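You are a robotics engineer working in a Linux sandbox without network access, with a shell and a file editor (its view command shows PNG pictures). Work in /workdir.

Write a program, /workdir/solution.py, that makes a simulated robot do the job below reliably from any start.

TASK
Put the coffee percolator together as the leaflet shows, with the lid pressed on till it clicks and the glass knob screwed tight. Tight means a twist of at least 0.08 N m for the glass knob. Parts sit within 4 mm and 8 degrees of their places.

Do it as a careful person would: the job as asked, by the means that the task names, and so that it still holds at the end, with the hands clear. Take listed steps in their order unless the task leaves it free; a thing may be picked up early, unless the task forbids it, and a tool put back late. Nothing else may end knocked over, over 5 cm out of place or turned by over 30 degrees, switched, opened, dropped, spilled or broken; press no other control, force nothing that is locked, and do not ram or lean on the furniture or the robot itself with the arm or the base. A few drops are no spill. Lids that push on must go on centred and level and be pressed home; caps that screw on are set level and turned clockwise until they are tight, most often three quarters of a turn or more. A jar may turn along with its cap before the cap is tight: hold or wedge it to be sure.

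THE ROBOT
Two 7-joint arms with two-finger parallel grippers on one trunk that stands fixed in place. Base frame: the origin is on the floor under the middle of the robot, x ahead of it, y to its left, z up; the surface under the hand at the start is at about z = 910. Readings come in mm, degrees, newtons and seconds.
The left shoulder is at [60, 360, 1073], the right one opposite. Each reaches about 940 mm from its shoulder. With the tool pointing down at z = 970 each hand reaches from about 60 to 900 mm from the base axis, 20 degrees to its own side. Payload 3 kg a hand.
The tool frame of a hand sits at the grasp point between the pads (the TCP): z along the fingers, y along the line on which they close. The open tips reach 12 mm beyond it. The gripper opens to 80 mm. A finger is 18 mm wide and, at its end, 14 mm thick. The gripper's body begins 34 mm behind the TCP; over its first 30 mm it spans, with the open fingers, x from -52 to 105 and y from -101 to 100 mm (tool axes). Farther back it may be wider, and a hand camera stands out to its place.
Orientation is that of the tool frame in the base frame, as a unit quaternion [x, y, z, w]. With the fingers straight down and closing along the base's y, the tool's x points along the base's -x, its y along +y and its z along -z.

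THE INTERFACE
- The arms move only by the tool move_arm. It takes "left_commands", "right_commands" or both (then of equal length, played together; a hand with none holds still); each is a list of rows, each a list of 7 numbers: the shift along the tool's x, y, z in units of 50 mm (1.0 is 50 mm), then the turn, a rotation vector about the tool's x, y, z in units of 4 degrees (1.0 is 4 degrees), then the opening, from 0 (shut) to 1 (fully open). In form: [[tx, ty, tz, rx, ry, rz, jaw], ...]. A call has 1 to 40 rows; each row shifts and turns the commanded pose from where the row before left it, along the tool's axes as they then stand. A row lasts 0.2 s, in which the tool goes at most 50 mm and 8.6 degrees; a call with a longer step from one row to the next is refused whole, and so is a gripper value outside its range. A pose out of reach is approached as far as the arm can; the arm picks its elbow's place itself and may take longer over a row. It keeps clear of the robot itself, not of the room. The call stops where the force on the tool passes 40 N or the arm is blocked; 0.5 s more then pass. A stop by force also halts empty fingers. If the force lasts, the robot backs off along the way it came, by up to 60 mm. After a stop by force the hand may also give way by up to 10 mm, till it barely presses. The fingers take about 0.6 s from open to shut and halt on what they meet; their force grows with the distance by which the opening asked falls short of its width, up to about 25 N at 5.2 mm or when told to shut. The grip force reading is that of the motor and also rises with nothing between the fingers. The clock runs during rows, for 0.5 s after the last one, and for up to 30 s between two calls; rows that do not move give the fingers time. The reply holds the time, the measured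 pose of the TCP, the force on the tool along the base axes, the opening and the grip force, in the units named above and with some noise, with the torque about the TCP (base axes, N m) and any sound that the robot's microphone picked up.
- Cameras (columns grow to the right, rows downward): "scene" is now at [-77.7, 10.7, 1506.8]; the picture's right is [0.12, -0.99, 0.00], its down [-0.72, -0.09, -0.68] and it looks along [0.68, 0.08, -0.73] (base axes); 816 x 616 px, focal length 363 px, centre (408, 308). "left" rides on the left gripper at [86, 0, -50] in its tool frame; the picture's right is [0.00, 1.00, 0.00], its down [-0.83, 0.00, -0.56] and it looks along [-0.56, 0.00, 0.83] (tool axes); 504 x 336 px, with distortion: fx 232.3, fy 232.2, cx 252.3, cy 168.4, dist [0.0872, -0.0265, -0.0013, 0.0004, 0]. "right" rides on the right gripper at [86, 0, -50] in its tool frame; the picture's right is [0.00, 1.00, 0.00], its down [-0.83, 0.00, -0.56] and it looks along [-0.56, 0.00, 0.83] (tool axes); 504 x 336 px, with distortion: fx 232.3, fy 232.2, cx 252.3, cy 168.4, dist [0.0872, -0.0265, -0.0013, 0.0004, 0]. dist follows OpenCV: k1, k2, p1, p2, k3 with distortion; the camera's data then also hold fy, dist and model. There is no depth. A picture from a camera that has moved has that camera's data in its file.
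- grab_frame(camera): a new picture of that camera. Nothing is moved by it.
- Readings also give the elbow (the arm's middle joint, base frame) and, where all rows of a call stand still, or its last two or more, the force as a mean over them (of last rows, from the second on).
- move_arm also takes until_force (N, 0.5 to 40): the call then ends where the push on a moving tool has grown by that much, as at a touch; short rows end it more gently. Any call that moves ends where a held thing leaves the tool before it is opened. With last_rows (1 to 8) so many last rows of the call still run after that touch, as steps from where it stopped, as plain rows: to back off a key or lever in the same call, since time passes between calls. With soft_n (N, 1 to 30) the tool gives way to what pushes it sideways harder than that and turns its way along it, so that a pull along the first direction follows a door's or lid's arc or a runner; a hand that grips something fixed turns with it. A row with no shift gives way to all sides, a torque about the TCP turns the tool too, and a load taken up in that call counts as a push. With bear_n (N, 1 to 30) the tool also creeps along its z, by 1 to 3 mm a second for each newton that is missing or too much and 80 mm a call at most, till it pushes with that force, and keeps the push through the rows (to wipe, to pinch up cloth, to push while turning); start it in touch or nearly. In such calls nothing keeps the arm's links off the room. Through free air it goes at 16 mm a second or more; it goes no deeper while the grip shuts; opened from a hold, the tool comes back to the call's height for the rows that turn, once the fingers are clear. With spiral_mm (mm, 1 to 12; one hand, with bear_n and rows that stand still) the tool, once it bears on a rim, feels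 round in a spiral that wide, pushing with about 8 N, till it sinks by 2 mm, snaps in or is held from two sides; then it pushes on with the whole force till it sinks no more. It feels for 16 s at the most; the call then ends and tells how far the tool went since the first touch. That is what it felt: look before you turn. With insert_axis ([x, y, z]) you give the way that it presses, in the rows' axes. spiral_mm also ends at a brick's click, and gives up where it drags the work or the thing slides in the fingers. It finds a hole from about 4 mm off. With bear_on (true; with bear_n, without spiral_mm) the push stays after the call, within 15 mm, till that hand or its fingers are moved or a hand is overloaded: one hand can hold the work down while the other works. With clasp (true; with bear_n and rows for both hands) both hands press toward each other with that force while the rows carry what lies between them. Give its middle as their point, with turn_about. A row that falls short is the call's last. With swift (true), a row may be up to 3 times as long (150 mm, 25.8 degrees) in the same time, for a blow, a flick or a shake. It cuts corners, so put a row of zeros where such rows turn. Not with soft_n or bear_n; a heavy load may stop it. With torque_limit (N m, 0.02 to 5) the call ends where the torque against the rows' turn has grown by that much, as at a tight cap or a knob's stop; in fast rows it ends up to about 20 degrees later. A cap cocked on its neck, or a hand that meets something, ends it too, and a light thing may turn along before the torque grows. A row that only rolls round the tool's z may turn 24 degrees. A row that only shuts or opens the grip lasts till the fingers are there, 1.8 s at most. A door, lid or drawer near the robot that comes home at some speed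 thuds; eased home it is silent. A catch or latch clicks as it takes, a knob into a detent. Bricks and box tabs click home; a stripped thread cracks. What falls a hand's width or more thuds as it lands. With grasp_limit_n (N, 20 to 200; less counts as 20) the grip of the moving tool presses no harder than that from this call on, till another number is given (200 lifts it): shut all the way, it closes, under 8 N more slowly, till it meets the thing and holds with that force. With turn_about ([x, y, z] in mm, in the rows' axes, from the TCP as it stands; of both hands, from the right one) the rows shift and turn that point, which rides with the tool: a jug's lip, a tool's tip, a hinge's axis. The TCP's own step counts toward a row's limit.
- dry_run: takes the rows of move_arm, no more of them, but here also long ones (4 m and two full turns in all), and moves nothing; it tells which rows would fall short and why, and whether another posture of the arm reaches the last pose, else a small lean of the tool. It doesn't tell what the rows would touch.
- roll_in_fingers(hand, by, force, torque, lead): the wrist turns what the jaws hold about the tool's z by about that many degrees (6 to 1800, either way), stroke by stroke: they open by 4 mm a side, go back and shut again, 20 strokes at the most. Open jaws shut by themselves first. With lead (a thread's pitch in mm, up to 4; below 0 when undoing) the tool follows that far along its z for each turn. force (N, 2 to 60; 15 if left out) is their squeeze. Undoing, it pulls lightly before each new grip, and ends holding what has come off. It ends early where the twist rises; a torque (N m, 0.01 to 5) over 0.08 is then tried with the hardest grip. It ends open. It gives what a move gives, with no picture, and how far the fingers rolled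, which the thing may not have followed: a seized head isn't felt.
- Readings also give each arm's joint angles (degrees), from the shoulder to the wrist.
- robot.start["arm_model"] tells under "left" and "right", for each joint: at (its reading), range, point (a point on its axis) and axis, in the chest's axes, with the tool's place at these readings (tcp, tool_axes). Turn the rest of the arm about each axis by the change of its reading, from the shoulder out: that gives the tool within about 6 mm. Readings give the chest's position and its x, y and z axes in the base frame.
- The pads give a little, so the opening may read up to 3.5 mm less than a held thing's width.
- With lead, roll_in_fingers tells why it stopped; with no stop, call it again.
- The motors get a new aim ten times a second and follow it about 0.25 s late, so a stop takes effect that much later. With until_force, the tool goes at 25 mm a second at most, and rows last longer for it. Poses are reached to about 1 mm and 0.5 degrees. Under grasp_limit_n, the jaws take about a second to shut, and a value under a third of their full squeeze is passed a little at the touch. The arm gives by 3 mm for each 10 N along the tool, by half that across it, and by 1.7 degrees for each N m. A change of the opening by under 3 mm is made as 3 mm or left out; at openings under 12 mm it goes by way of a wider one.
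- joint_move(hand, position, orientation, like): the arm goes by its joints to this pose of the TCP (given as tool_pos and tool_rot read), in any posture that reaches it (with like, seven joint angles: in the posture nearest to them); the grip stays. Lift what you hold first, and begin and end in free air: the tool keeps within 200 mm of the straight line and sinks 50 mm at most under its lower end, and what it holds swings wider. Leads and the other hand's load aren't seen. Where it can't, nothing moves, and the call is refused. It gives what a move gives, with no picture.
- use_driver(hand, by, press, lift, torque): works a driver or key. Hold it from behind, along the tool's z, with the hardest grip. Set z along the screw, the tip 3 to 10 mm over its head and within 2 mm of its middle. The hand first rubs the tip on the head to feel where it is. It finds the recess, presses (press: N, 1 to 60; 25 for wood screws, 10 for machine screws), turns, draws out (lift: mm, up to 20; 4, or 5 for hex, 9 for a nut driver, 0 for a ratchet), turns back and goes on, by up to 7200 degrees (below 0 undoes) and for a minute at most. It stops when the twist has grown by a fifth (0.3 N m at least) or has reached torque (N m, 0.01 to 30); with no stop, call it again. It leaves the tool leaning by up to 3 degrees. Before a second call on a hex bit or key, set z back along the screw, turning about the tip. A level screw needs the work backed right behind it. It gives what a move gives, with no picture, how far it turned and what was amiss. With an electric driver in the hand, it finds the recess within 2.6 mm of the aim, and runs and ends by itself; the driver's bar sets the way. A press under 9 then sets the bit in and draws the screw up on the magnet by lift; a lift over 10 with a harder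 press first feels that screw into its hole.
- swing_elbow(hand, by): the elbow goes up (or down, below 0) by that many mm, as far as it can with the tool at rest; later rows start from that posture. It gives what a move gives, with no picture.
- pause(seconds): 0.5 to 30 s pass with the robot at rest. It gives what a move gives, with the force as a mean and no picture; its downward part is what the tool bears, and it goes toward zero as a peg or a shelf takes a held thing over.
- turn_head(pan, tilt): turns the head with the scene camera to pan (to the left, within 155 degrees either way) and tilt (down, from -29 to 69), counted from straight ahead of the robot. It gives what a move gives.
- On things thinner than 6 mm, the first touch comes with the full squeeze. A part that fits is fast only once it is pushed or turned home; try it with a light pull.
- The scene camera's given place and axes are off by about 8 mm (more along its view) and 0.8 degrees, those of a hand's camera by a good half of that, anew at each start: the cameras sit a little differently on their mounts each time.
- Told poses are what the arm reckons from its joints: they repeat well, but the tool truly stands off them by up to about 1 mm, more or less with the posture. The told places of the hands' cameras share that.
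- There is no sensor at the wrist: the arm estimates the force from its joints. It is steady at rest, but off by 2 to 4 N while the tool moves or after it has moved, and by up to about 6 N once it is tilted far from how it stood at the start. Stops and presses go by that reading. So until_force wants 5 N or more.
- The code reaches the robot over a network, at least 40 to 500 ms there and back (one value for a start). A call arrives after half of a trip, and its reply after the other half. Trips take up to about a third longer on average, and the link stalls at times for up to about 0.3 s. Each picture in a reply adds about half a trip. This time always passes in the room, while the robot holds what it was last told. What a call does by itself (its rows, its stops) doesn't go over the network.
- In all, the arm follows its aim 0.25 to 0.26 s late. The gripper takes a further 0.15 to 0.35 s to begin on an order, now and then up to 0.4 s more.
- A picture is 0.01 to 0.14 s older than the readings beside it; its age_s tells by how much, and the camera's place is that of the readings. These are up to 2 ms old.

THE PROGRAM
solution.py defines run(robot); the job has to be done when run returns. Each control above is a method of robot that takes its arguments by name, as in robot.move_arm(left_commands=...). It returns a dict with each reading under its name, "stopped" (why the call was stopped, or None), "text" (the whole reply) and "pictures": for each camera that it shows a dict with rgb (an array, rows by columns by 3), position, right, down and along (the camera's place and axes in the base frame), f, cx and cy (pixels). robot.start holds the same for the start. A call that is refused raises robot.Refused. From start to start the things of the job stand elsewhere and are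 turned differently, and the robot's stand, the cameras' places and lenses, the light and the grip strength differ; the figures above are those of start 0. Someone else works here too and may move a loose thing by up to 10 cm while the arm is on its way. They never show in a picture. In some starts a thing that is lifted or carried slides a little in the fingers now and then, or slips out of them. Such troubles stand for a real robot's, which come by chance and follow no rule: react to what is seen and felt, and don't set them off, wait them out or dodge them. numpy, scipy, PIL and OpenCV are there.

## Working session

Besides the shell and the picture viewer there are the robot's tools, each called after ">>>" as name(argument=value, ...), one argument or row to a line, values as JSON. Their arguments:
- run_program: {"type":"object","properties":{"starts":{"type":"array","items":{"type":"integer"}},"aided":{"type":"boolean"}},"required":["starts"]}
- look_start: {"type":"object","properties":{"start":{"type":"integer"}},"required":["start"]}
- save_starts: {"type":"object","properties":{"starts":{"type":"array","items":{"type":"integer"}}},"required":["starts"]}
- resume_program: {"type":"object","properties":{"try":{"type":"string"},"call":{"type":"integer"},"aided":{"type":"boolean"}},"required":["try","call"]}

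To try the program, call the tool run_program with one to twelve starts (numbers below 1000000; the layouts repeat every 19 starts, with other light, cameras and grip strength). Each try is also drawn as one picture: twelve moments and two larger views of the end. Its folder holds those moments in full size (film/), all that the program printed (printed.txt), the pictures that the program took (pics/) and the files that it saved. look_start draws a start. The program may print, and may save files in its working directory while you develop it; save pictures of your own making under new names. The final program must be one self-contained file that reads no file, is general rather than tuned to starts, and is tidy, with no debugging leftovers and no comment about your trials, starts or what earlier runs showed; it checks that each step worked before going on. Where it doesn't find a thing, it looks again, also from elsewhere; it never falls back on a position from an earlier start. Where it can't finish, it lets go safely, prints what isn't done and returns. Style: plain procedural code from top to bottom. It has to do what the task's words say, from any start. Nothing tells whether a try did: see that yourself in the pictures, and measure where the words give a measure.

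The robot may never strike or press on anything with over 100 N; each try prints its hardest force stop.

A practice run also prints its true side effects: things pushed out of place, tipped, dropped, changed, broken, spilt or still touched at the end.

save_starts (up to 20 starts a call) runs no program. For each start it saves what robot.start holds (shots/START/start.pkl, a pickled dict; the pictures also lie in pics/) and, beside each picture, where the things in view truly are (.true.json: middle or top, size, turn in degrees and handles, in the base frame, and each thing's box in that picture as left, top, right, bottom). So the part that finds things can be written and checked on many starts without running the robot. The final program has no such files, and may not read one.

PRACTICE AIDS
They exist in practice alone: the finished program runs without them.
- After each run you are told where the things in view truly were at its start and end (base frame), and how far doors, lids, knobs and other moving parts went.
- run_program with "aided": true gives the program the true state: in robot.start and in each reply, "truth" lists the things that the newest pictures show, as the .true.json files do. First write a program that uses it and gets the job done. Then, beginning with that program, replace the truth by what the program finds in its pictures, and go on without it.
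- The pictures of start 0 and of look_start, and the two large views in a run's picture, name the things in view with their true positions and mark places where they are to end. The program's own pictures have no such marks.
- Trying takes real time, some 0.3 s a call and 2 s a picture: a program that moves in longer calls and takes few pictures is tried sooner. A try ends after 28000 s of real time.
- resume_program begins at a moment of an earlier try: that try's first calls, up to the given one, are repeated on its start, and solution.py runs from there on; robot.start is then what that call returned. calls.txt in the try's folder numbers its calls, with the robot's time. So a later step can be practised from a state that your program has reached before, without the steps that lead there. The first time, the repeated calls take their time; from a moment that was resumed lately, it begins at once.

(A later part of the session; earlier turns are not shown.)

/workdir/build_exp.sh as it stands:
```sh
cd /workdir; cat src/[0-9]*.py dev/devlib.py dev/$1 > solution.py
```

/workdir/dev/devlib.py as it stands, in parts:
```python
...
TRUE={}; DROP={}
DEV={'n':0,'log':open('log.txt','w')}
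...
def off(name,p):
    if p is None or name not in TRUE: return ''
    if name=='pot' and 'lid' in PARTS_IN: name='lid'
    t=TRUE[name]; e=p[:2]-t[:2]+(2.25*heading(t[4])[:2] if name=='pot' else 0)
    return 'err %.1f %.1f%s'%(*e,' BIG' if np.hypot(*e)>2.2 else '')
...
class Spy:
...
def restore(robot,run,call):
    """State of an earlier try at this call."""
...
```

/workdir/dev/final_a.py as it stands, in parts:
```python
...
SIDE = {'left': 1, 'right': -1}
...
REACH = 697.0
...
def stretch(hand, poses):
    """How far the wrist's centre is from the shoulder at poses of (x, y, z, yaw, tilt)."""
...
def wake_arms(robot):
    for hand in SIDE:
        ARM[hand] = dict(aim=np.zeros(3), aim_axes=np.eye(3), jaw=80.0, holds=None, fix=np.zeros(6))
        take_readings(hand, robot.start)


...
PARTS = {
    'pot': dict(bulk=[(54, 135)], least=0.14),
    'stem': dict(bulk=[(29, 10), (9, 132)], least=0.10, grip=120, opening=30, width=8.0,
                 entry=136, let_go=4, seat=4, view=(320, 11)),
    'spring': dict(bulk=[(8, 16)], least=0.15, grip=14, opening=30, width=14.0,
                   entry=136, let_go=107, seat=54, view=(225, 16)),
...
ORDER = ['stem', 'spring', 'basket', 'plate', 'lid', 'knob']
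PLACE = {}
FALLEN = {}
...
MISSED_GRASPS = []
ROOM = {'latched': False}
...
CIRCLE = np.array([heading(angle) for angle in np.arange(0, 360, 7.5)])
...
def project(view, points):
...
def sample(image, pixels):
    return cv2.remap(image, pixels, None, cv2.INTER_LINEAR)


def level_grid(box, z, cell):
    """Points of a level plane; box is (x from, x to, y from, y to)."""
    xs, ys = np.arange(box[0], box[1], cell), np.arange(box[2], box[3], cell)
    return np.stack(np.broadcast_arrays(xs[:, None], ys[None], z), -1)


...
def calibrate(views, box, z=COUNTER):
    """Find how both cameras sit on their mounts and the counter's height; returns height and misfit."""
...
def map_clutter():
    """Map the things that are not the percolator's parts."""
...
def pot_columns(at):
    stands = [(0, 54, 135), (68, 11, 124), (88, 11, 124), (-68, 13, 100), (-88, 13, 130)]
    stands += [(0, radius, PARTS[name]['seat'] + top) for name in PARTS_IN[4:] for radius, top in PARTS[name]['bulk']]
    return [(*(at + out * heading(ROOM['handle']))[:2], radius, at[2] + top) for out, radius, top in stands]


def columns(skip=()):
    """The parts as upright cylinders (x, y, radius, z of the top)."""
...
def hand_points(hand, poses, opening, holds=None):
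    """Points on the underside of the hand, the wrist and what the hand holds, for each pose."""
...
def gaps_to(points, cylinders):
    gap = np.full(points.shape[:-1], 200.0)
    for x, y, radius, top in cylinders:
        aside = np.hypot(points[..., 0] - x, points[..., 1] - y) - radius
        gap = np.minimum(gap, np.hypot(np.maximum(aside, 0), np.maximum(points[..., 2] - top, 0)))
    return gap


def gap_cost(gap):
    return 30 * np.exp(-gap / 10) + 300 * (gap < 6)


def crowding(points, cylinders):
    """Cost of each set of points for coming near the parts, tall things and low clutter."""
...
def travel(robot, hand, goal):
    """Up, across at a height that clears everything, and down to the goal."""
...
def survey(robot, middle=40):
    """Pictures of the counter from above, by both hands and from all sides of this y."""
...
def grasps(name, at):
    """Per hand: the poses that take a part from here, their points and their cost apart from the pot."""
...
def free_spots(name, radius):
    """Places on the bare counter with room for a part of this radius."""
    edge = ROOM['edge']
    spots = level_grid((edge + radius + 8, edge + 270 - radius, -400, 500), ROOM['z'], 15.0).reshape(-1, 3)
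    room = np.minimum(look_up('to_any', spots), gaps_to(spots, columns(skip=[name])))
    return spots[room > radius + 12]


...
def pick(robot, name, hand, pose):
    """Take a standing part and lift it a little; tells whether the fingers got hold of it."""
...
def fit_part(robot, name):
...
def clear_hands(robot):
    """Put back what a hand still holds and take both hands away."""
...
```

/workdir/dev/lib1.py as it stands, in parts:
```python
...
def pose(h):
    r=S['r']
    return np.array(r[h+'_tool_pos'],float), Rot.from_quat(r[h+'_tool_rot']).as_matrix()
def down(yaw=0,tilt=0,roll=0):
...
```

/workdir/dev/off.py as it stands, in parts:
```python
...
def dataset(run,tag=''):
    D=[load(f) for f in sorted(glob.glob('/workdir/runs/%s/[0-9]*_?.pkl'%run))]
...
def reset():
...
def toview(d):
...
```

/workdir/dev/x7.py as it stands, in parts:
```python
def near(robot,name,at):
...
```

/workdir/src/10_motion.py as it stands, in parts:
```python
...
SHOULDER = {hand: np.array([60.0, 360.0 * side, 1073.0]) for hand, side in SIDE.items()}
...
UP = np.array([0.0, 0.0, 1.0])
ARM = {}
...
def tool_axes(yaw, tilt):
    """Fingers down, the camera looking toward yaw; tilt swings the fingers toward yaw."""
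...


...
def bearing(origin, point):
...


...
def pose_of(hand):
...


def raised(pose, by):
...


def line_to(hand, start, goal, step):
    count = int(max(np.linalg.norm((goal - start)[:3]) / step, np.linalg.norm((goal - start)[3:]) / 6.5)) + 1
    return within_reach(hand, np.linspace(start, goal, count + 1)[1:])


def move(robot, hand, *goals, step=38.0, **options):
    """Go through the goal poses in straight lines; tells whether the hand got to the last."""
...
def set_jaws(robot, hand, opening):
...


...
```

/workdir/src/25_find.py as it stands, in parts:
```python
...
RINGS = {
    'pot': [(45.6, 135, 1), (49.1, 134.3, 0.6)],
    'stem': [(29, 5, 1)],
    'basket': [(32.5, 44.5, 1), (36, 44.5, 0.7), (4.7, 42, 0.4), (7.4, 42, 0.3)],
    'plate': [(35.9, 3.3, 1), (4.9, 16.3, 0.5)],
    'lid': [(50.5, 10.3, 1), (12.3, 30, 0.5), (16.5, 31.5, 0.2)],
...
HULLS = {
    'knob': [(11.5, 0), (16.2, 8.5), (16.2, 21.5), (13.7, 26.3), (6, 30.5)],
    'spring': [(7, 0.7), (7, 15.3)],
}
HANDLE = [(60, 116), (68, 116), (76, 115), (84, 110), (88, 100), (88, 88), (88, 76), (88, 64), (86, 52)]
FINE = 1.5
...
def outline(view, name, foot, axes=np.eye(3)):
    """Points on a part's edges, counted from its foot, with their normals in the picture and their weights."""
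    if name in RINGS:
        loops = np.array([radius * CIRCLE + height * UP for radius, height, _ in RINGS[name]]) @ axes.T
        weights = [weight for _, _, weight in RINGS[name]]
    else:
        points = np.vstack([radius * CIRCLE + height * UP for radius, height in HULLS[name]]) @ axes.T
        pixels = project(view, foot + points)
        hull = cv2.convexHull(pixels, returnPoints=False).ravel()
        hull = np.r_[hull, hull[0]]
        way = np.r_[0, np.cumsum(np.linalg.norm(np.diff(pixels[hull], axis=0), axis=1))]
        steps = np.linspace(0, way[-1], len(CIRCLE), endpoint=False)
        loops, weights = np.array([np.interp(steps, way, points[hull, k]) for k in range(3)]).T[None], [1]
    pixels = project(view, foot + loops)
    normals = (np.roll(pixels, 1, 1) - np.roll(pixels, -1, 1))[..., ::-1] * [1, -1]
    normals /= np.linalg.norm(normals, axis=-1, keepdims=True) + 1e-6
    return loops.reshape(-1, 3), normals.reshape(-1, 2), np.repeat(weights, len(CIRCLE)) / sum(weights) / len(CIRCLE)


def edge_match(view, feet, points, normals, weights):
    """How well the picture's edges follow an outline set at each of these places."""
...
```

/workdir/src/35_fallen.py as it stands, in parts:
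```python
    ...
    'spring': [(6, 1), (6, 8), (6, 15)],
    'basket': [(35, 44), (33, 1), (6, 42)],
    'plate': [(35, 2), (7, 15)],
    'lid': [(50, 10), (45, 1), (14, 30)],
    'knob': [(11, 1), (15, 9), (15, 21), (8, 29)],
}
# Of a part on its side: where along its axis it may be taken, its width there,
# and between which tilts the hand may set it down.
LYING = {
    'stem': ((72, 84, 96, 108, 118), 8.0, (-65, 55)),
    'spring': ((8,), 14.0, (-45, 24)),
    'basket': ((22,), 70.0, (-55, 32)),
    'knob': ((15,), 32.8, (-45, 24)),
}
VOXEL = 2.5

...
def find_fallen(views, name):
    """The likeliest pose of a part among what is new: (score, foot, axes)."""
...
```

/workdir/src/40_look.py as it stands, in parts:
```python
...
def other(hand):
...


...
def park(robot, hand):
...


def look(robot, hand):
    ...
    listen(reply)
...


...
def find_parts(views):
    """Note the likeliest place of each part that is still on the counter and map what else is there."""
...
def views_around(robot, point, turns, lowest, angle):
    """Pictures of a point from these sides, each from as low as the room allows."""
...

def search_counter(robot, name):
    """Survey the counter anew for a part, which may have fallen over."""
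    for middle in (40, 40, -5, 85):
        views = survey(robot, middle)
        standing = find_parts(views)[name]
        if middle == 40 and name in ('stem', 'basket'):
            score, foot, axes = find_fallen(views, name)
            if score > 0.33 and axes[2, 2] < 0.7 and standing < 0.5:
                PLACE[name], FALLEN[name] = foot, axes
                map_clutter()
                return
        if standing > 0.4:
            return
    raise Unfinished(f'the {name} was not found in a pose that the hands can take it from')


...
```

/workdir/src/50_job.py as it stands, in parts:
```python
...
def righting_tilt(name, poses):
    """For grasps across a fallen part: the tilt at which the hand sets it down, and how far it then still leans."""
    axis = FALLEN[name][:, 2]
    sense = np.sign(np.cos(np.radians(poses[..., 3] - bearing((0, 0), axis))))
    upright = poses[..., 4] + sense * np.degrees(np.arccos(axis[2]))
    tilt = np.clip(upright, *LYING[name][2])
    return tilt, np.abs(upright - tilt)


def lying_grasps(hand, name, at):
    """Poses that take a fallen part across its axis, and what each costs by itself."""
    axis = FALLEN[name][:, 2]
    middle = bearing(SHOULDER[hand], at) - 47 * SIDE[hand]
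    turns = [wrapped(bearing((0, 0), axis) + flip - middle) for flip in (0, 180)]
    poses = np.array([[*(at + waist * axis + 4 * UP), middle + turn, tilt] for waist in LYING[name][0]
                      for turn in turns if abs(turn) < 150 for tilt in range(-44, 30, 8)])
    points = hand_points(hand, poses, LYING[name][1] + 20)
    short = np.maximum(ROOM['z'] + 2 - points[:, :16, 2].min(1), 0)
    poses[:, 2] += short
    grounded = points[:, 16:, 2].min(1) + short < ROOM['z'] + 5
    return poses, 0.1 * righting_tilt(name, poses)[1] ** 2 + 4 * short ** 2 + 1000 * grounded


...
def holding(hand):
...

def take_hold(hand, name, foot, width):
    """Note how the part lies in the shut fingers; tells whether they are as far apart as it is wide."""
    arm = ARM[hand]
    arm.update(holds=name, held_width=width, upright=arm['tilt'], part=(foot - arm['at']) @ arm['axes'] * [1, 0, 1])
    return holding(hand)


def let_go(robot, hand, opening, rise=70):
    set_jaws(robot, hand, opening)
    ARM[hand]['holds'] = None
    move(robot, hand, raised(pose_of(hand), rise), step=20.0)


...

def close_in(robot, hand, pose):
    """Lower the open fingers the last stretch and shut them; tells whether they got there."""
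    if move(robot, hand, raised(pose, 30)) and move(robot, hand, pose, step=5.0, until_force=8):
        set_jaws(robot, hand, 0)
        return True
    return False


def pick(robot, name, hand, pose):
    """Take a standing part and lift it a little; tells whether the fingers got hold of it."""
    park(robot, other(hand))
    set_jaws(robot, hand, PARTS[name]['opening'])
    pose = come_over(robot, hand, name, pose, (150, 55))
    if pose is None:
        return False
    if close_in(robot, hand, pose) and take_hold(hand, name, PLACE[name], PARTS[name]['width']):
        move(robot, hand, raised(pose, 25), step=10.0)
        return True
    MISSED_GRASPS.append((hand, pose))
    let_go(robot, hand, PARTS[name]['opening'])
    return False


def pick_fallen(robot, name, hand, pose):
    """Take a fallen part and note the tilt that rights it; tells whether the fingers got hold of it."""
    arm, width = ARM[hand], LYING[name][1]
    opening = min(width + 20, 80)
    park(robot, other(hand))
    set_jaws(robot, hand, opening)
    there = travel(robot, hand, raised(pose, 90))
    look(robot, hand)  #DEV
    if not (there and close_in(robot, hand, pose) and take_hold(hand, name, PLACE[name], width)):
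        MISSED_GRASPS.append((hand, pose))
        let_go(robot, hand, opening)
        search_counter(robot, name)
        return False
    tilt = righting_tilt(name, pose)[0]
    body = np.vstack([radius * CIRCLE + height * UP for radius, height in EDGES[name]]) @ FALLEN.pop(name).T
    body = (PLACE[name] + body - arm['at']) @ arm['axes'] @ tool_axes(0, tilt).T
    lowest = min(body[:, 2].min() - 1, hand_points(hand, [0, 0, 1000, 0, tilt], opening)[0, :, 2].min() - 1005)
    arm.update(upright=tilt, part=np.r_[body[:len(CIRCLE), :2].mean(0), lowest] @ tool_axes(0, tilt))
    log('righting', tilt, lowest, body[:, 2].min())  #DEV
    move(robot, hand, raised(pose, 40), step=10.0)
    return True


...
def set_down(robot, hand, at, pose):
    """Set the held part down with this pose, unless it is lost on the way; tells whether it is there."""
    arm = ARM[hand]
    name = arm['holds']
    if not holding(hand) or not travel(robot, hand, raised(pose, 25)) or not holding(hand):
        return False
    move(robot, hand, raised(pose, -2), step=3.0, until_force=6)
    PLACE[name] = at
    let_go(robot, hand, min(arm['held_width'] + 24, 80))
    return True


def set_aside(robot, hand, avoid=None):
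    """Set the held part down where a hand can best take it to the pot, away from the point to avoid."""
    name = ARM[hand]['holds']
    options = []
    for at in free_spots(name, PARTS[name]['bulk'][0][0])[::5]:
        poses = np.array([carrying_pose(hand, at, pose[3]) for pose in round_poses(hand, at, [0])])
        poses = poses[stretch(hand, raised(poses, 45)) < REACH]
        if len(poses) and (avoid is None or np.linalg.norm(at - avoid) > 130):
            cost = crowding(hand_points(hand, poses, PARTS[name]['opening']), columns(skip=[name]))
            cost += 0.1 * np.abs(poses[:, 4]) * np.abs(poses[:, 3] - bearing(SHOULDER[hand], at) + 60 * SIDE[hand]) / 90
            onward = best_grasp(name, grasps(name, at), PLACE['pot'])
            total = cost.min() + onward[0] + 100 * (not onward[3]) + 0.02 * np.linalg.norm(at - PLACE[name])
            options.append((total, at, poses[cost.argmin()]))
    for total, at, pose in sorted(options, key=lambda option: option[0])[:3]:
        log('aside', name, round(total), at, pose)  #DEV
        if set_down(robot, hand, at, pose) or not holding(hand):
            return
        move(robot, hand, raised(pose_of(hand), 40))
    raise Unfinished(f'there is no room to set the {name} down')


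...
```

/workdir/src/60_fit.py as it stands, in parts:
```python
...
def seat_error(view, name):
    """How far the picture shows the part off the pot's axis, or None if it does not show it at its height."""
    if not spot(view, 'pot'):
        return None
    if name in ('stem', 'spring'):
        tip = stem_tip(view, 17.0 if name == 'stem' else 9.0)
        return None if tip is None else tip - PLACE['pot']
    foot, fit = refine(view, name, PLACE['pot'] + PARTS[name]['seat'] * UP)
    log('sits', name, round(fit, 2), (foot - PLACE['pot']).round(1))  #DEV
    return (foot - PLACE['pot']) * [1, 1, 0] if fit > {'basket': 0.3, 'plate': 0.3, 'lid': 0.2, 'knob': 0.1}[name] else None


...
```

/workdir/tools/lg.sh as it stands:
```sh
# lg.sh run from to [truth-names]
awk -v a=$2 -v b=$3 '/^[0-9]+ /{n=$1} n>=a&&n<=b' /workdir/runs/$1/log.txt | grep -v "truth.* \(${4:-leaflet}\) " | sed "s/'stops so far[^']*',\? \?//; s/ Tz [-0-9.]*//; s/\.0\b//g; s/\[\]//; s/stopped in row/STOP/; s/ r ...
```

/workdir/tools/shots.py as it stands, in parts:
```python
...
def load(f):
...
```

```bash
cd /workdir && cp -r src dev/src_bak2 && python - <<'E'
import re
def sub(f,a,b,n=1):
    s=open(f).read(); assert s.count(a)==n,(f,a,s.count(a)); open(f,'w').write(s.replace(a,b))
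sub('src/25_find.py',"""    'spring': [(7, 0.7), (7, 15.3)],
""","""    'spring': [(7, 0.7), (7, 15.3)],
    'basket': [(36, 0.5), (36, 44.5)],
""")
sub('src/25_find.py',"""    if name in RINGS:
        loops""","""    if name in RINGS and axes[2, 2] > 0.9:
        loops""")
sub('src/35_fallen.py',"""    'basket': [(35, 44), (33, 1), (6, 42)],
    'plate': [(35, 2), (7, 15)],
    'lid': [(50, 10), (45, 1), (14, 30)],
    'knob': [(11, 1), (15, 9), (15, 21), (8, 29)],
}
# Of a part on its side: where along its axis it may be taken, its width there,
# and between which tilts the hand may set it down.
LYING = {
    'stem': ((72, 84, 96, 108, 118), 8.0, (-65, 55)),
    'spring': ((8,), 14.0, (-45, 24)),
    'basket': ((22,), 70.0, (-55, 32)),
    'knob': ((15,), 32.8, (-45, 24)),
}
""","""    'basket': [(35, 44), (35, 1)],
}
# Of a part on its side: where along its axis it may be taken, and between which tilts the hand may set it down.
LYING = {
    'stem': dict(waists=(72, 84, 96, 108, 118), tilts=(-65, 55)),
    'spring': dict(waists=(8,), tilts=(-45, 24)),
    'basket': dict(waists=(41,), tilts=(-45, 40)),
}
""")
s=open('src/35_fallen.py').read()
s+='''

def end_brightness(views, middle, axes, sense):
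    """How bright the top (sense 1) or the bottom (-1) of a lying basket is in the pictures that face it."""
    disc = middle + (20 * CIRCLE + 22 * sense * UP) @ axes.T
    facing = [max(sense * (view['position'] - middle) @ axes[:, 2], 1e-3) for view in views]
    shades = [sample(view['log'], project(view, disc[None])).mean() - np.median(view['log']) for view in views]
    return np.average(shades, weights=facing)


def rest_pose(views, name, near):
    """The pose near this point, standing or on its side, in which a spring or basket fits near pictures best."""
    (radius, low), (_, high) = HULLS[name]
    half = (low + high) / 2
    best = -1, None, None
    for turn, lean in [(0, 0)] + [(turn, 90) for turn in range(0, 180, 4)]:
        axes = Rotation.from_euler('ZY', [turn, lean], degrees=True).as_matrix()
        foot = np.r_[near[:2], ROOM['z'] + (radius if lean else half)] - half * axes[:, 2]
        feet = foot + level_grid((-9, 9.1) * 2, 0, 1.0).reshape(-1, 3)
        match = np.mean([edge_match(view, feet, *outline(view, name, foot, axes)) for view in views], 0)
        if match.max() > best[0]:
            best = match.max(), feet[match.argmax()] + half * axes[:, 2], axes
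    fit, middle, axes = best
    log('rests', name, round(fit, 2), middle, axes[:, 2] * 10)  #DEV
    if name == 'basket':
        flip = end_brightness(views, middle, axes, 1) > end_brightness(views, middle, axes, -1)
    else:
        flip = axes[:, 2] @ (middle - SHOULDER[views[0]['hand']]) > 0
    if flip and axes[2, 2] < 0.9:
        axes = axes * [-1, 1, -1]
    return middle - half * axes[:, 2], axes
'''
open('src/35_fallen.py','w').write(s)
sub('src/40_look.py','''        standing = find_parts(views)[name]
        if middle == 40 and name in ('stem', 'basket'):
            score, foot, axes = find_fallen(views, name)
            if score > 0.33 and axes[2, 2] < 0.7 and standing < 0.5:
                PLACE[name], FALLEN[name] = foot, axes
                map_clutter()
                return
        if standing > 0.4:
            return
''','''        standing = find_parts(views)[name]
        if middle == 40 and name in ('stem', 'basket') and standing < 0.5:
            score, foot, axes = find_fallen(views, name)
            if score > 0.33 and axes[2, 2] < 0.7:
                PLACE[name], FALLEN[name] = foot, axes
                map_clutter()
        if name in FALLEN or standing > 0.4:
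            if name == 'spring' or name == 'basket' and name in FALLEN:
                look_closer(robot, name)
            return
''')
sub('src/40_look.py','''def search_counter(robot, name):''','''def look_closer(robot, name):
    """See from close by whether the spring or the basket stands or lies, and which way."""
    middle = PLACE[name] + HULLS[name][1][1] / 2 * FALLEN.get(name, np.eye(3))[:, 2]
    PLACE[name], FALLEN[name] = rest_pose(views_around(robot, middle, (-180, -110, -40, 30, 90), 1000, 40), name, middle)
    if FALLEN[name][2, 2] > 0.9:
        del FALLEN[name]


def search_counter(robot, name):''')
s=open('src/40_look.py').read()
s+='''

def collar_is_bare(view, tip):
    """Whether the stem's collar outshines its foot, as it does till the spring covers it."""
    middle = PLACE['pot'] + 0.45 * (tip - PLACE['pot']) + PARTS['spring']['seat'] * UP
    side = CIRCLE[CIRCLE @ (view['position'] - middle) > 0]
    collar, foot = np.median(sample(view['log'].mean(2), project(view, middle + [6.8 * side, 12 * side])), 1)
    log('collar', round(collar - foot, 2))  #DEV
    return collar - foot > 0.36
'''
open('src/40_look.py','w').write(s)
sub('src/60_fit.py',"""        return None if tip is None else tip - PLACE['pot']
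""","""        return None if tip is None or name == 'spring' and collar_is_bare(view, tip) else tip - PLACE['pot']
""")
sub('src/10_motion.py','''def line_to(''','''def backed(pose, by):
    """The pose drawn back along the fingers."""
    return pose - np.r_[by * tool_axes(*pose[3:])[:, 2], 0, 0]


def line_to(''')
f='src/50_job.py'
sub(f,"tilt = np.clip(upright, *LYING[name][2])","tilt = np.clip(upright, *LYING[name]['tilts'])")
sub(f,'''    poses = np.array([[*(at + waist * axis + 4 * UP), middle + turn, tilt] for waist in LYING[name][0]
                      for turn in turns if abs(turn) < 150 for tilt in range(-44, 30, 8)])
    points = hand_points(hand, poses, LYING[name][1] + 20)
''','''    poses = np.array([backed(np.r_[at + waist * axis, middle + turn, tilt], 4) for waist in LYING[name]['waists']
                      for turn in turns if abs(turn) < 150 for tilt in range(-52, 30, 8)])
    points = hand_points(hand, poses, PARTS[name]['opening'])
''')
sub(f,'''def close_in(robot, hand, pose):
    """Lower the open fingers the last stretch and shut them; tells whether they got there."""
    if move(robot, hand, raised(pose, 30)) and move''','''def close_in(robot, hand, pose, away=raised):
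    """Bring the open fingers the last stretch and shut them; tells whether they got there."""
    if move(robot, hand, away(pose, 30)) and move''')
sub(f,'''    arm, width = ARM[hand], LYING[name][1]
    opening = min(width + 20, 80)
    park(robot, other(hand))
    set_jaws(robot, hand, opening)
    there = travel(robot, hand, raised(pose, 90))
    look(robot, hand)  #DEV
    if not (there and close_in(robot, hand, pose) and take_hold(hand, name, PLACE[name], width)):
        MISSED_GRASPS.append((hand, pose))
        let_go(robot, hand, opening)
''','''    arm, opening = ARM[hand], PARTS[name]['opening']
    park(robot, other(hand))
    set_jaws(robot, hand, opening)
    there = travel(robot, hand, raised(backed(pose, 40), 40))
    look(robot, hand)  #DEV
    if not (there and close_in(robot, hand, pose, backed) and take_hold(hand, name, PLACE[name], PARTS[name]['width'])):
        MISSED_GRASPS.append((hand, pose))
        let_go(robot, hand, opening, 40, backed)
''')
sub(f,'''def let_go(robot, hand, opening, rise=70):
    set_jaws(robot, hand, opening)
    ARM[hand]['holds'] = None
    move(robot, hand, raised(pose_of(hand), rise), step=20.0)''','''def let_go(robot, hand, opening, by=70, away=raised):
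    set_jaws(robot, hand, opening)
    ARM[hand]['holds'] = None
    move(robot, hand, away(pose_of(hand), by), step=20.0)''')
sub(f,"let_go(robot, hand, min(arm['held_width'] + 24, 80))","let_go(robot, hand, PARTS[name]['opening'])")
sub(f,'''    arm = ARM[hand]
    name = arm['holds']
    if not holding(hand) or not travel''','''    name = ARM[hand]['holds']
    if not holding(hand) or not travel''')
E
cat > dev/t45.py <<'E'
exec(open('/workdir/dev/off.py').read())
def log(*a): print('   ',*a)
for run,tag,n in [('041_start111','views_around','basket')]+[('039_start%d'%s,'views_around','spring') for s in (113,114,117,119,121)]:
    reset(); z,ARM['left']['fix'],ARM['right']['fix'],edge=pickle.load(open('/workdir/runs/%s/cal.pk'%run,'rb')); ROOM['z']=z
    D=[d for d in dataset(run,tag)][-5:]; V=[toview(d) for d in D]; T=D[-1]['TRUE'][n]; c=np.array(T[:3])+[4,-3,0]
    t=time.time(); foot,axes=rest_pose(V,n,c); print(run,T,foot,bearing((0,0),axes[:,2]),time.time()-t)
    if n=='basket': print(end_brightness(V,foot+22*axes[:,2],axes,1),end_brightness(V,foot+22*axes[:,2],axes,-1))
E
python dev/t45.py
```

```text
    rests basket 0.26 [630.   315.   945.38] [5.59 8.29 0.  ]
041_start111 [630.0, 314.0, 946.0, 90, -35.0] [617.42 296.35 945.38] 56.00000000000001 0.9161410331726074
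-0.7520350204672419 -0.3640210471228151
    rests spring 0.23 [523.   241.   916.89] [7.19 6.95 0.  ]
039_start113 [524.0, 241.0, 917.0, 90, 133.0] [528.75 246.56 916.89] -136.0 0.827277660369873
    rests spring 0.25 [558.   335.   916.07] [9.78 2.08 0.  ]
039_start114 [558.0, 336.0, 917.0, 90, 100.0] [565.83 336.66 916.07] -168.0 0.825730562210083
    rests spring 0.16 [475.    34.   916.88] [9.61 2.76 0.  ]
039_start117 [475.0, 34.0, 917.0, 90, -74.0] [482.69  36.21 916.88] -164.0 0.869828462600708
    rests spring 0.17 [ 545.   -290.    916.98] [-8.83  4.69  0.  ]
039_start119 [546.0, -291.0, 917.0, 90, 63.0] [ 552.06 -293.76  916.98] 152.0 0.881256103515625
    rests spring 0.31 [ 685.   -310.    917.51] [ 0.  0. 10.]
039_start121 [685.0, -310.0, 918.0, 0, 65.0] [ 685.   -310.    909.51] 0.0 0.8073141574859619
```

```bash
cd /workdir && cat > dev/x10.py <<'E'
def run(robot):
    robot=Spy(robot)
    restore(robot,'037_start111',104)
    try:
        let_go(robot,'left',60); search_counter(robot,'basket'); fit_part(robot,'basket')
    except Unfinished as e: print('Not done',e)
E
sh build_exp.sh x10.py
```

```text
(no output)
```

>>> resume_program(
  try="037_start111",
  call=104,
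  aided=true,
)

```text
start 111: the program ran to its end; ended at 628 s after 131 calls; force stops 0; side effects: perc basket on the floor; picture: runs/042_start111/film.png
truly, at the start (base frame, mm): percolator pot middle [715.0, -42.0, 977.0], turned -171.0 degrees; pump stem middle [676.0, 95.0, 976.0], turned 98.0 degrees; basket spring middle [834.0, 70.0, 918.0], turned -128.0 degrees; coffee basket middle [728.0, 224.0, 933.0], turned -169.0 degrees; spreader plate middle [708.0, -201.0, 918.0], turned 172.0 degrees; percolator lid middle [736.0, -381.0, 925.0], turned 86.0 degrees; glass knob middle [738.0, -286.0, 925.0], turned -95.0 degrees; monday lid of the morning pill organizer middle [895.0, 192.0, 936.0], turned to -0.0 degrees (shut 0.0, open 110.0); tuesday lid of the morning pill organizer middle [895.0, 156.0, 936.0], turned to -0.0 degrees (shut 0.0, open 110.0); sunday lid of the morning pill organizer middle [895.0, 228.0, 936.0], turned to -0.0 degrees (shut 0.0, open 110.0); wednesday lid of the morning pill organizer middle [895.0, 120.0, 936.0], turned to -0.0 degrees (shut 0.0, open 110.0); thursday lid of the morning pill organizer middle [895.0, 84.0, 936.0], turned to -0.0 degrees (shut 0.0, open 110.0); morning pill organizer middle [900.0, 120.0, 922.0], turned -90.0 degrees; friday lid of the morning pill organizer middle [895.0, 48.0, 936.0], turned to -0.0 degrees (shut 0.0, open 110.0); saturday lid of the morning pill organizer middle [895.0, 12.0, 936.0], turned to -0.0 degrees (shut 0.0, open 110.0); teaspoon middle [900.0, 401.0, 914.0], turned -80.0 degrees
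truly, at the end (base frame, mm): percolator pot middle [650.0, -55.0, 977.0], turned -174.0 degrees; pump stem middle [652.0, -54.0, 980.0], turned 7.0 degrees; spreader plate middle [708.0, -201.0, 918.0], turned 172.0 degrees; percolator lid middle [736.0, -381.0, 925.0], turned 86.0 degrees; glass knob middle [738.0, -286.0, 925.0], turned -95.0 degrees
truly, parts that move: monday lid of the morning pill organizer turns from 0 (shut) to 110 (open) degrees: -0 at the start, -0 to -0 on the way, -0 at the end; tuesday lid of the morning pill organizer turns from 0 (shut) to 110 (open) degrees: -0 at the start, -0 to -0 on the way, -0 at the end; sunday lid of the morning pill organizer turns from 0 (shut) to 110 (open) degrees: -0 at the start, -0 to -0 on the way, -0 at the end; wednesday lid of the morning pill organizer turns from 0 (shut) to 110 (open) degrees: -0 at the start, -0 to -0 on the way, -0 at the end; thursday lid of the morning pill organizer turns from 0 (shut) to 110 (open) degrees: -0 at the start, -0 to -0 on the way, -0 at the end; friday lid of the morning pill organizer turns from 0 (shut) to 110 (open) degrees: -0 at the start, -0 to -0 on the way, -0 at the end; saturday lid of the morning pill organizer turns from 0 (shut) to 110 (open) degrees: -0 at the start, -0 to -0 on the way, -0 at the end; mixer head turns from 0 (shut) to 50 (open) degrees: -0 at the start, -0 to -0 on the way, -0 at the end
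Not done the basket was not found in a pose that the hands can take it from
```

```bash
cd /workdir && grep -n "grasp\|rests\|fallen\|righting\|aside\|LOST\|thud\|room" runs/042_start111/log.txt | cut -c1-200; W=170 sh tools/lg.sh 042_start111 44 60 "leaflet\|pot\|stem\|lid\|knob\|plate"
```

```text
8:1 move l [616.0, -14.1, 1134.3] y-153 t0.0 r0.1 F [-0.3, -1.9, 1.3] Tz -0.03 w 59.7 t 289.0  ['heard: thud']
45:fallen basket [28.8 26.1 30.  26.2 30.  21.8 26.2 29.3] [ 588.3 -110.9  913.1 -158.3   91.8]
79:fallen basket [28.8 26.3 30.4 26.3 30.4 21.8 26.3 29.4] [ 582.5 -109.   915.6 -166.9   91.7]
44 shot 044_l survey 
45 l [717.6, 170, 1220.1] y-185 t-10.3 F [-0.5, -2.9, -0.3] w 79.5 t 404.9  
46 shot 046_l survey 
47 l [678.8, 299.7, 1219.6] y-10 t4.8 F [-0.2, -1.6, 0.1] w 79.5 t 412  
48 shot 048_l survey 
49 l [718.1, 370.4, 1220.4] y80 t-15 F [0.7, -3.1, -0.7] w 79.5 t 416.4  
50 shot 050_l survey 
51 l [339.8, 469.7, 1259.3] y0 t-0 F [0.9, -3, 0.5] w 79.5 t 420.7  
52 r [340.5, -470.4, 1259.3] y-0 t0.1 F [-1.8, -1.3, -0.9] w 79.9 t 422.1  
53 r [580.2, -90, 1220.3] y-270 t-15 F [-1.5, -1.5, -0.9] w 79.9 t 426.2  
54 shot 054_r survey 
55 r [738.2, -359.6, 1219.7] y-260 t-20 F [-1.7, -1.7, -1.4] w 79.9 t 429.6  
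56 shot 056_r survey 
57 r [863.1, -360.3, 1220.3] y-180 t-24.8 F [-2.6, -1, -2.1] w 79.9 t 433.8  
58 shot 058_r survey 
59 r [863.6, -114.3, 1220.3] y-165 t-34.6 F [-2.8, -1.5, -2.8] w 79.9 t 436.8  
60 shot 060_r survey 
```

```bash
cd /workdir && head -22 runs/042_start111/log.txt | cut -c1-220; echo; head -12 runs/041_start111/log.txt | cut -c1-220; sed -n 98,108p runs/042_start111/calls.txt
```

```text
   truth  pot [650.0, -55.0, 977.0, 0, -174.0] [910.0, 1045.0]
   truth  stem [652.0, -54.0, 980.0, 0, 7.0] [914.0, 1046.0]
   truth  basket [617.0, -14.0, 1117.0, 0, -26.0] [1094.0, 1139.0]
   truth  plate [708.0, -201.0, 918.0, 0, 172.0] [910.0, 926.0]
   truth  lid [736.0, -381.0, 925.0, 0, 86.0] [910.0, 941.0]
   truth  knob [738.0, -286.0, 925.0, 0, -95.0] [910.0, 941.0]
found 188 {'pot': ([718.0, -42.0], 0.86), 'lid': ([736.0, -382.0], 0.8), 'basket': ([728.0, 224.0], 0.78), 'plate': ([706.0, -203.0], 0.75), 'stem': ([676.0, 94.0], 0.71), 'knob': ([738.0, -287.0], 0.99), 'spring': ([834
1 move l [616.0, -14.1, 1134.3] y-153 t0.0 r0.1 F [-0.3, -1.9, 1.3] Tz -0.03 w 59.7 t 289.0  ['heard: thud']
2 move l [616.1, -13.5, 1204.0] y-153 t0.0 r0.1 F [-1.7, -2.9, 1.3] Tz -0.13 w 59.7 t 290.8  
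3 move l [340.2, 469.9, 1260.2] y0 t0.2 r-0.1 F [-0.3, -3.3, 0.4] Tz -0.04 w 59.7 t 296.7  
4 move l [340.3, 470.0, 1260.1] y0 t0.2 r-0.0 F [-0.8, -3.3, 0.4] Tz 0.03 w 79.5 t 298.5  
5 move l [580.2, 169.4, 1220.7] y-90 t-14.9 r0.1 F [0.7, -2.6, -0.7] Tz -0.1 w 79.5 t 302.5  
6 shot 006_l survey 
   truth 006_l basket [883.0, -2422.0, 36.0, 90, -162.0] [-14.0, 86.0]
7 move l [738.6, 439.9, 1220.6] y-100 t-20.1 r0.0 F [0.3, -1.7, 1.4] Tz 0.0 w 79.5 t 305.8  
8 shot 008_l survey 
9 move l [858.9, 438.5, 1221.8] y-180 t-25.4 r0.0 F [0.5, -3.9, -0.7] Tz 0.04 w 79.5 t 309.8  
10 shot 010_l survey 
11 move l [877.6, 189.7, 1220.7] y-195 t-35.2 r0.2 F [-0.3, -3.0, -1.4] Tz 0.12 w 79.5 t 312.8  
12 shot 012_l survey 
13 move l [718.2, 170.0, 1221.6] y-185 t-10.0 r-0.1 F [0.5, -0.9, 0.7] Tz -0.16 w 79.5 t 315.3  
14 shot 014_l survey 

   truth  pot [650.0, -55.0, 977.0, 0, -174.0] [910.0, 1045.0]
   truth  stem [652.0, -54.0, 980.0, 0, 7.0] [914.0, 1046.0]
   truth  spring [653.0, -54.0, 972.0, 0, -93.0] [964.0, 980.0]
   truth  basket [682.0, 266.0, 948.0, 85, 131.0] [901.0, 995.0]
   truth  plate [708.0, -201.0, 918.0, 0, 172.0] [910.0, 926.0]
   truth  lid [736.0, -381.0, 925.0, 0, 86.0] [910.0, 941.0]
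   truth  knob [738.0, -286.0, 925.0, 0, -95.0] [910.0, 941.0]
found 188 {'pot': ([718.0, -42.0], 0.86), 'lid': ([736.0, -382.0], 0.8), 'basket': ([728.0, 224.0], 0.78), 'plate': ([706.0, -203.0], 0.75), 'stem': ([676.0, 94.0], 0.71), 'knob': ([738.0, -287.0], 0.99), 'spring': ([834
1 move l [702.2, 170.2, 1133.8] y14 t0.1 r0.1 F [0.2, -1.5, -1.4] Tz 0.02 w 60.1 t 288.1  
2 move l [702.0, 170.0, 1203.4] y14 t0.1 r0.1 F [-0.4, -1.5, 0.1] Tz -0.11 w 60.1 t 289.8  
3 move l [339.6, 470.4, 1260.7] y0 t-0.2 r-0.2 F [-0.2, -2.1, 0.2] Tz -0.08 w 60.1 t 293.6  
4 move l [340.1, 469.9, 1260.6] y0 t-0.3 r-0.2 F [-0.3, -2.2, 0.3] Tz 0.0 w 79.9 t 295.4  
98 246.6 s move_arm
99 246.9 s grab_frame
100 248.6 s move_arm
101 251.0 s move_arm
102 252.6 s move_arm
103 254.2 s move_arm
104 263.0 s move_arm
105 289.0 s move_arm
106 290.8 s move_arm
107 296.7 s move_arm
108 298.5 s move_arm
```

View /workdir/runs/042_start111/film.png

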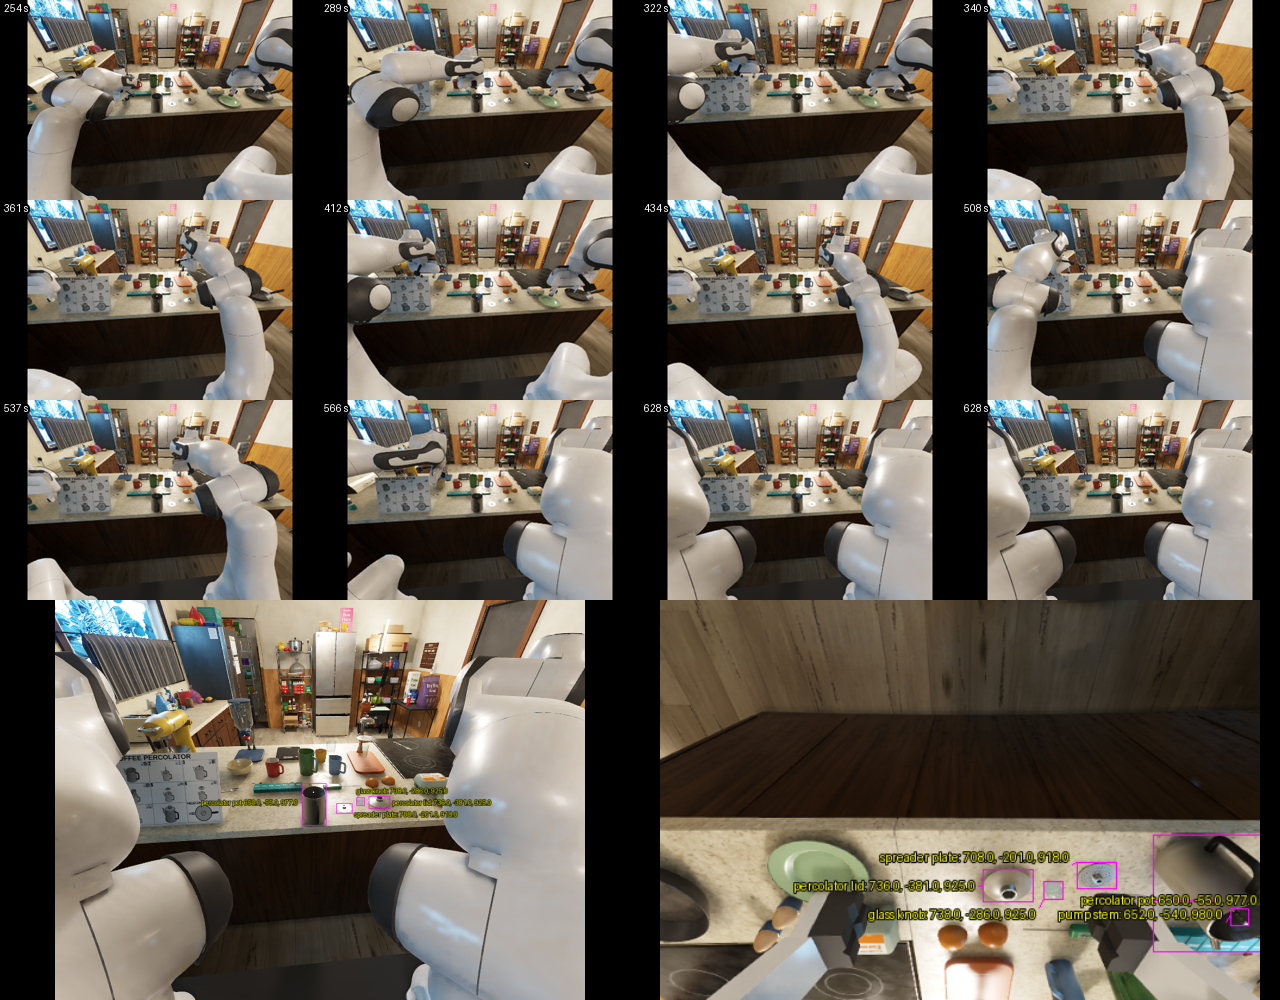

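```bash
cd /workdir && cat > dev/x11.py <<'E'
def lay(robot,name,rng):
    for _ in range(3):
        best=1e9,None,None
        for hand,(poses,points,cost) in grasps(name,PLACE[name]).items():
            cost=cost+gap_cost(gaps_to(points,pot_columns(PLACE['pot'])).min(-1))+5*(poses[:,4]+46)
            if cost.min()<best[0]: best=cost.min(),hand,poses[cost.argmin()]
        cost,hand,pose=best
        if cost<300 and pick(robot,name,hand,pose): break
    else: return
    spots=free_spots(name,45); spots=spots[(np.linalg.norm(spots-SHOULDER[hand],axis=1)<720)&(spots[:,0]>ROOM['edge']+70)]
    for _ in range(400):
        at=spots[rng.integers(len(spots))]; goal=np.r_[at+{'basket':41,'spring':40}[name]*UP,bearing(SHOULDER[hand],at)+SIDE[hand]*rng.uniform(-170,90),{'basket':40,'spring':36}[name]]
        if stretch(hand,raised(goal,40))<REACH and crowding(hand_points(hand,goal,40),columns(skip=[name]))[0]<8: break
    travel(robot,hand,raised(goal,40)); move(robot,hand,goal,step=5.0); let_go(robot,hand,PARTS[name]['opening'],50,backed); robot.pause(seconds=3)
    log('LAID',name); search_counter(robot,name); print(name,'rest',TRUE[name],name in FALLEN)
def run(robot):
    robot=Spy(robot); wake_arms(robot); rng=np.random.default_rng(int(robot.start['left_tool_pos'][1]*10)%1000)
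    views=ROOM['first']=survey(robot); ROOM['z']=calibrate(views,ROOM['box'])[0]
    pickle.dump((ROOM['z'], ARM['left']['fix'], ARM['right']['fix'], ROOM['edge']), open('cal.pk', 'wb'))
    find_parts(views)
    try:
        for name in ORDER[:3]:
            if name!='stem': lay(robot,name,rng)
            fit_part(robot,name)
    except Unfinished as e: print('Not done',e)
    clear_hands(robot); log('END', ROOM['latched'], {k: v for k, v in TRUE.items() if k != 'leaflet'})
E
sh build_exp.sh x11.py
```

```text
(no output)
```

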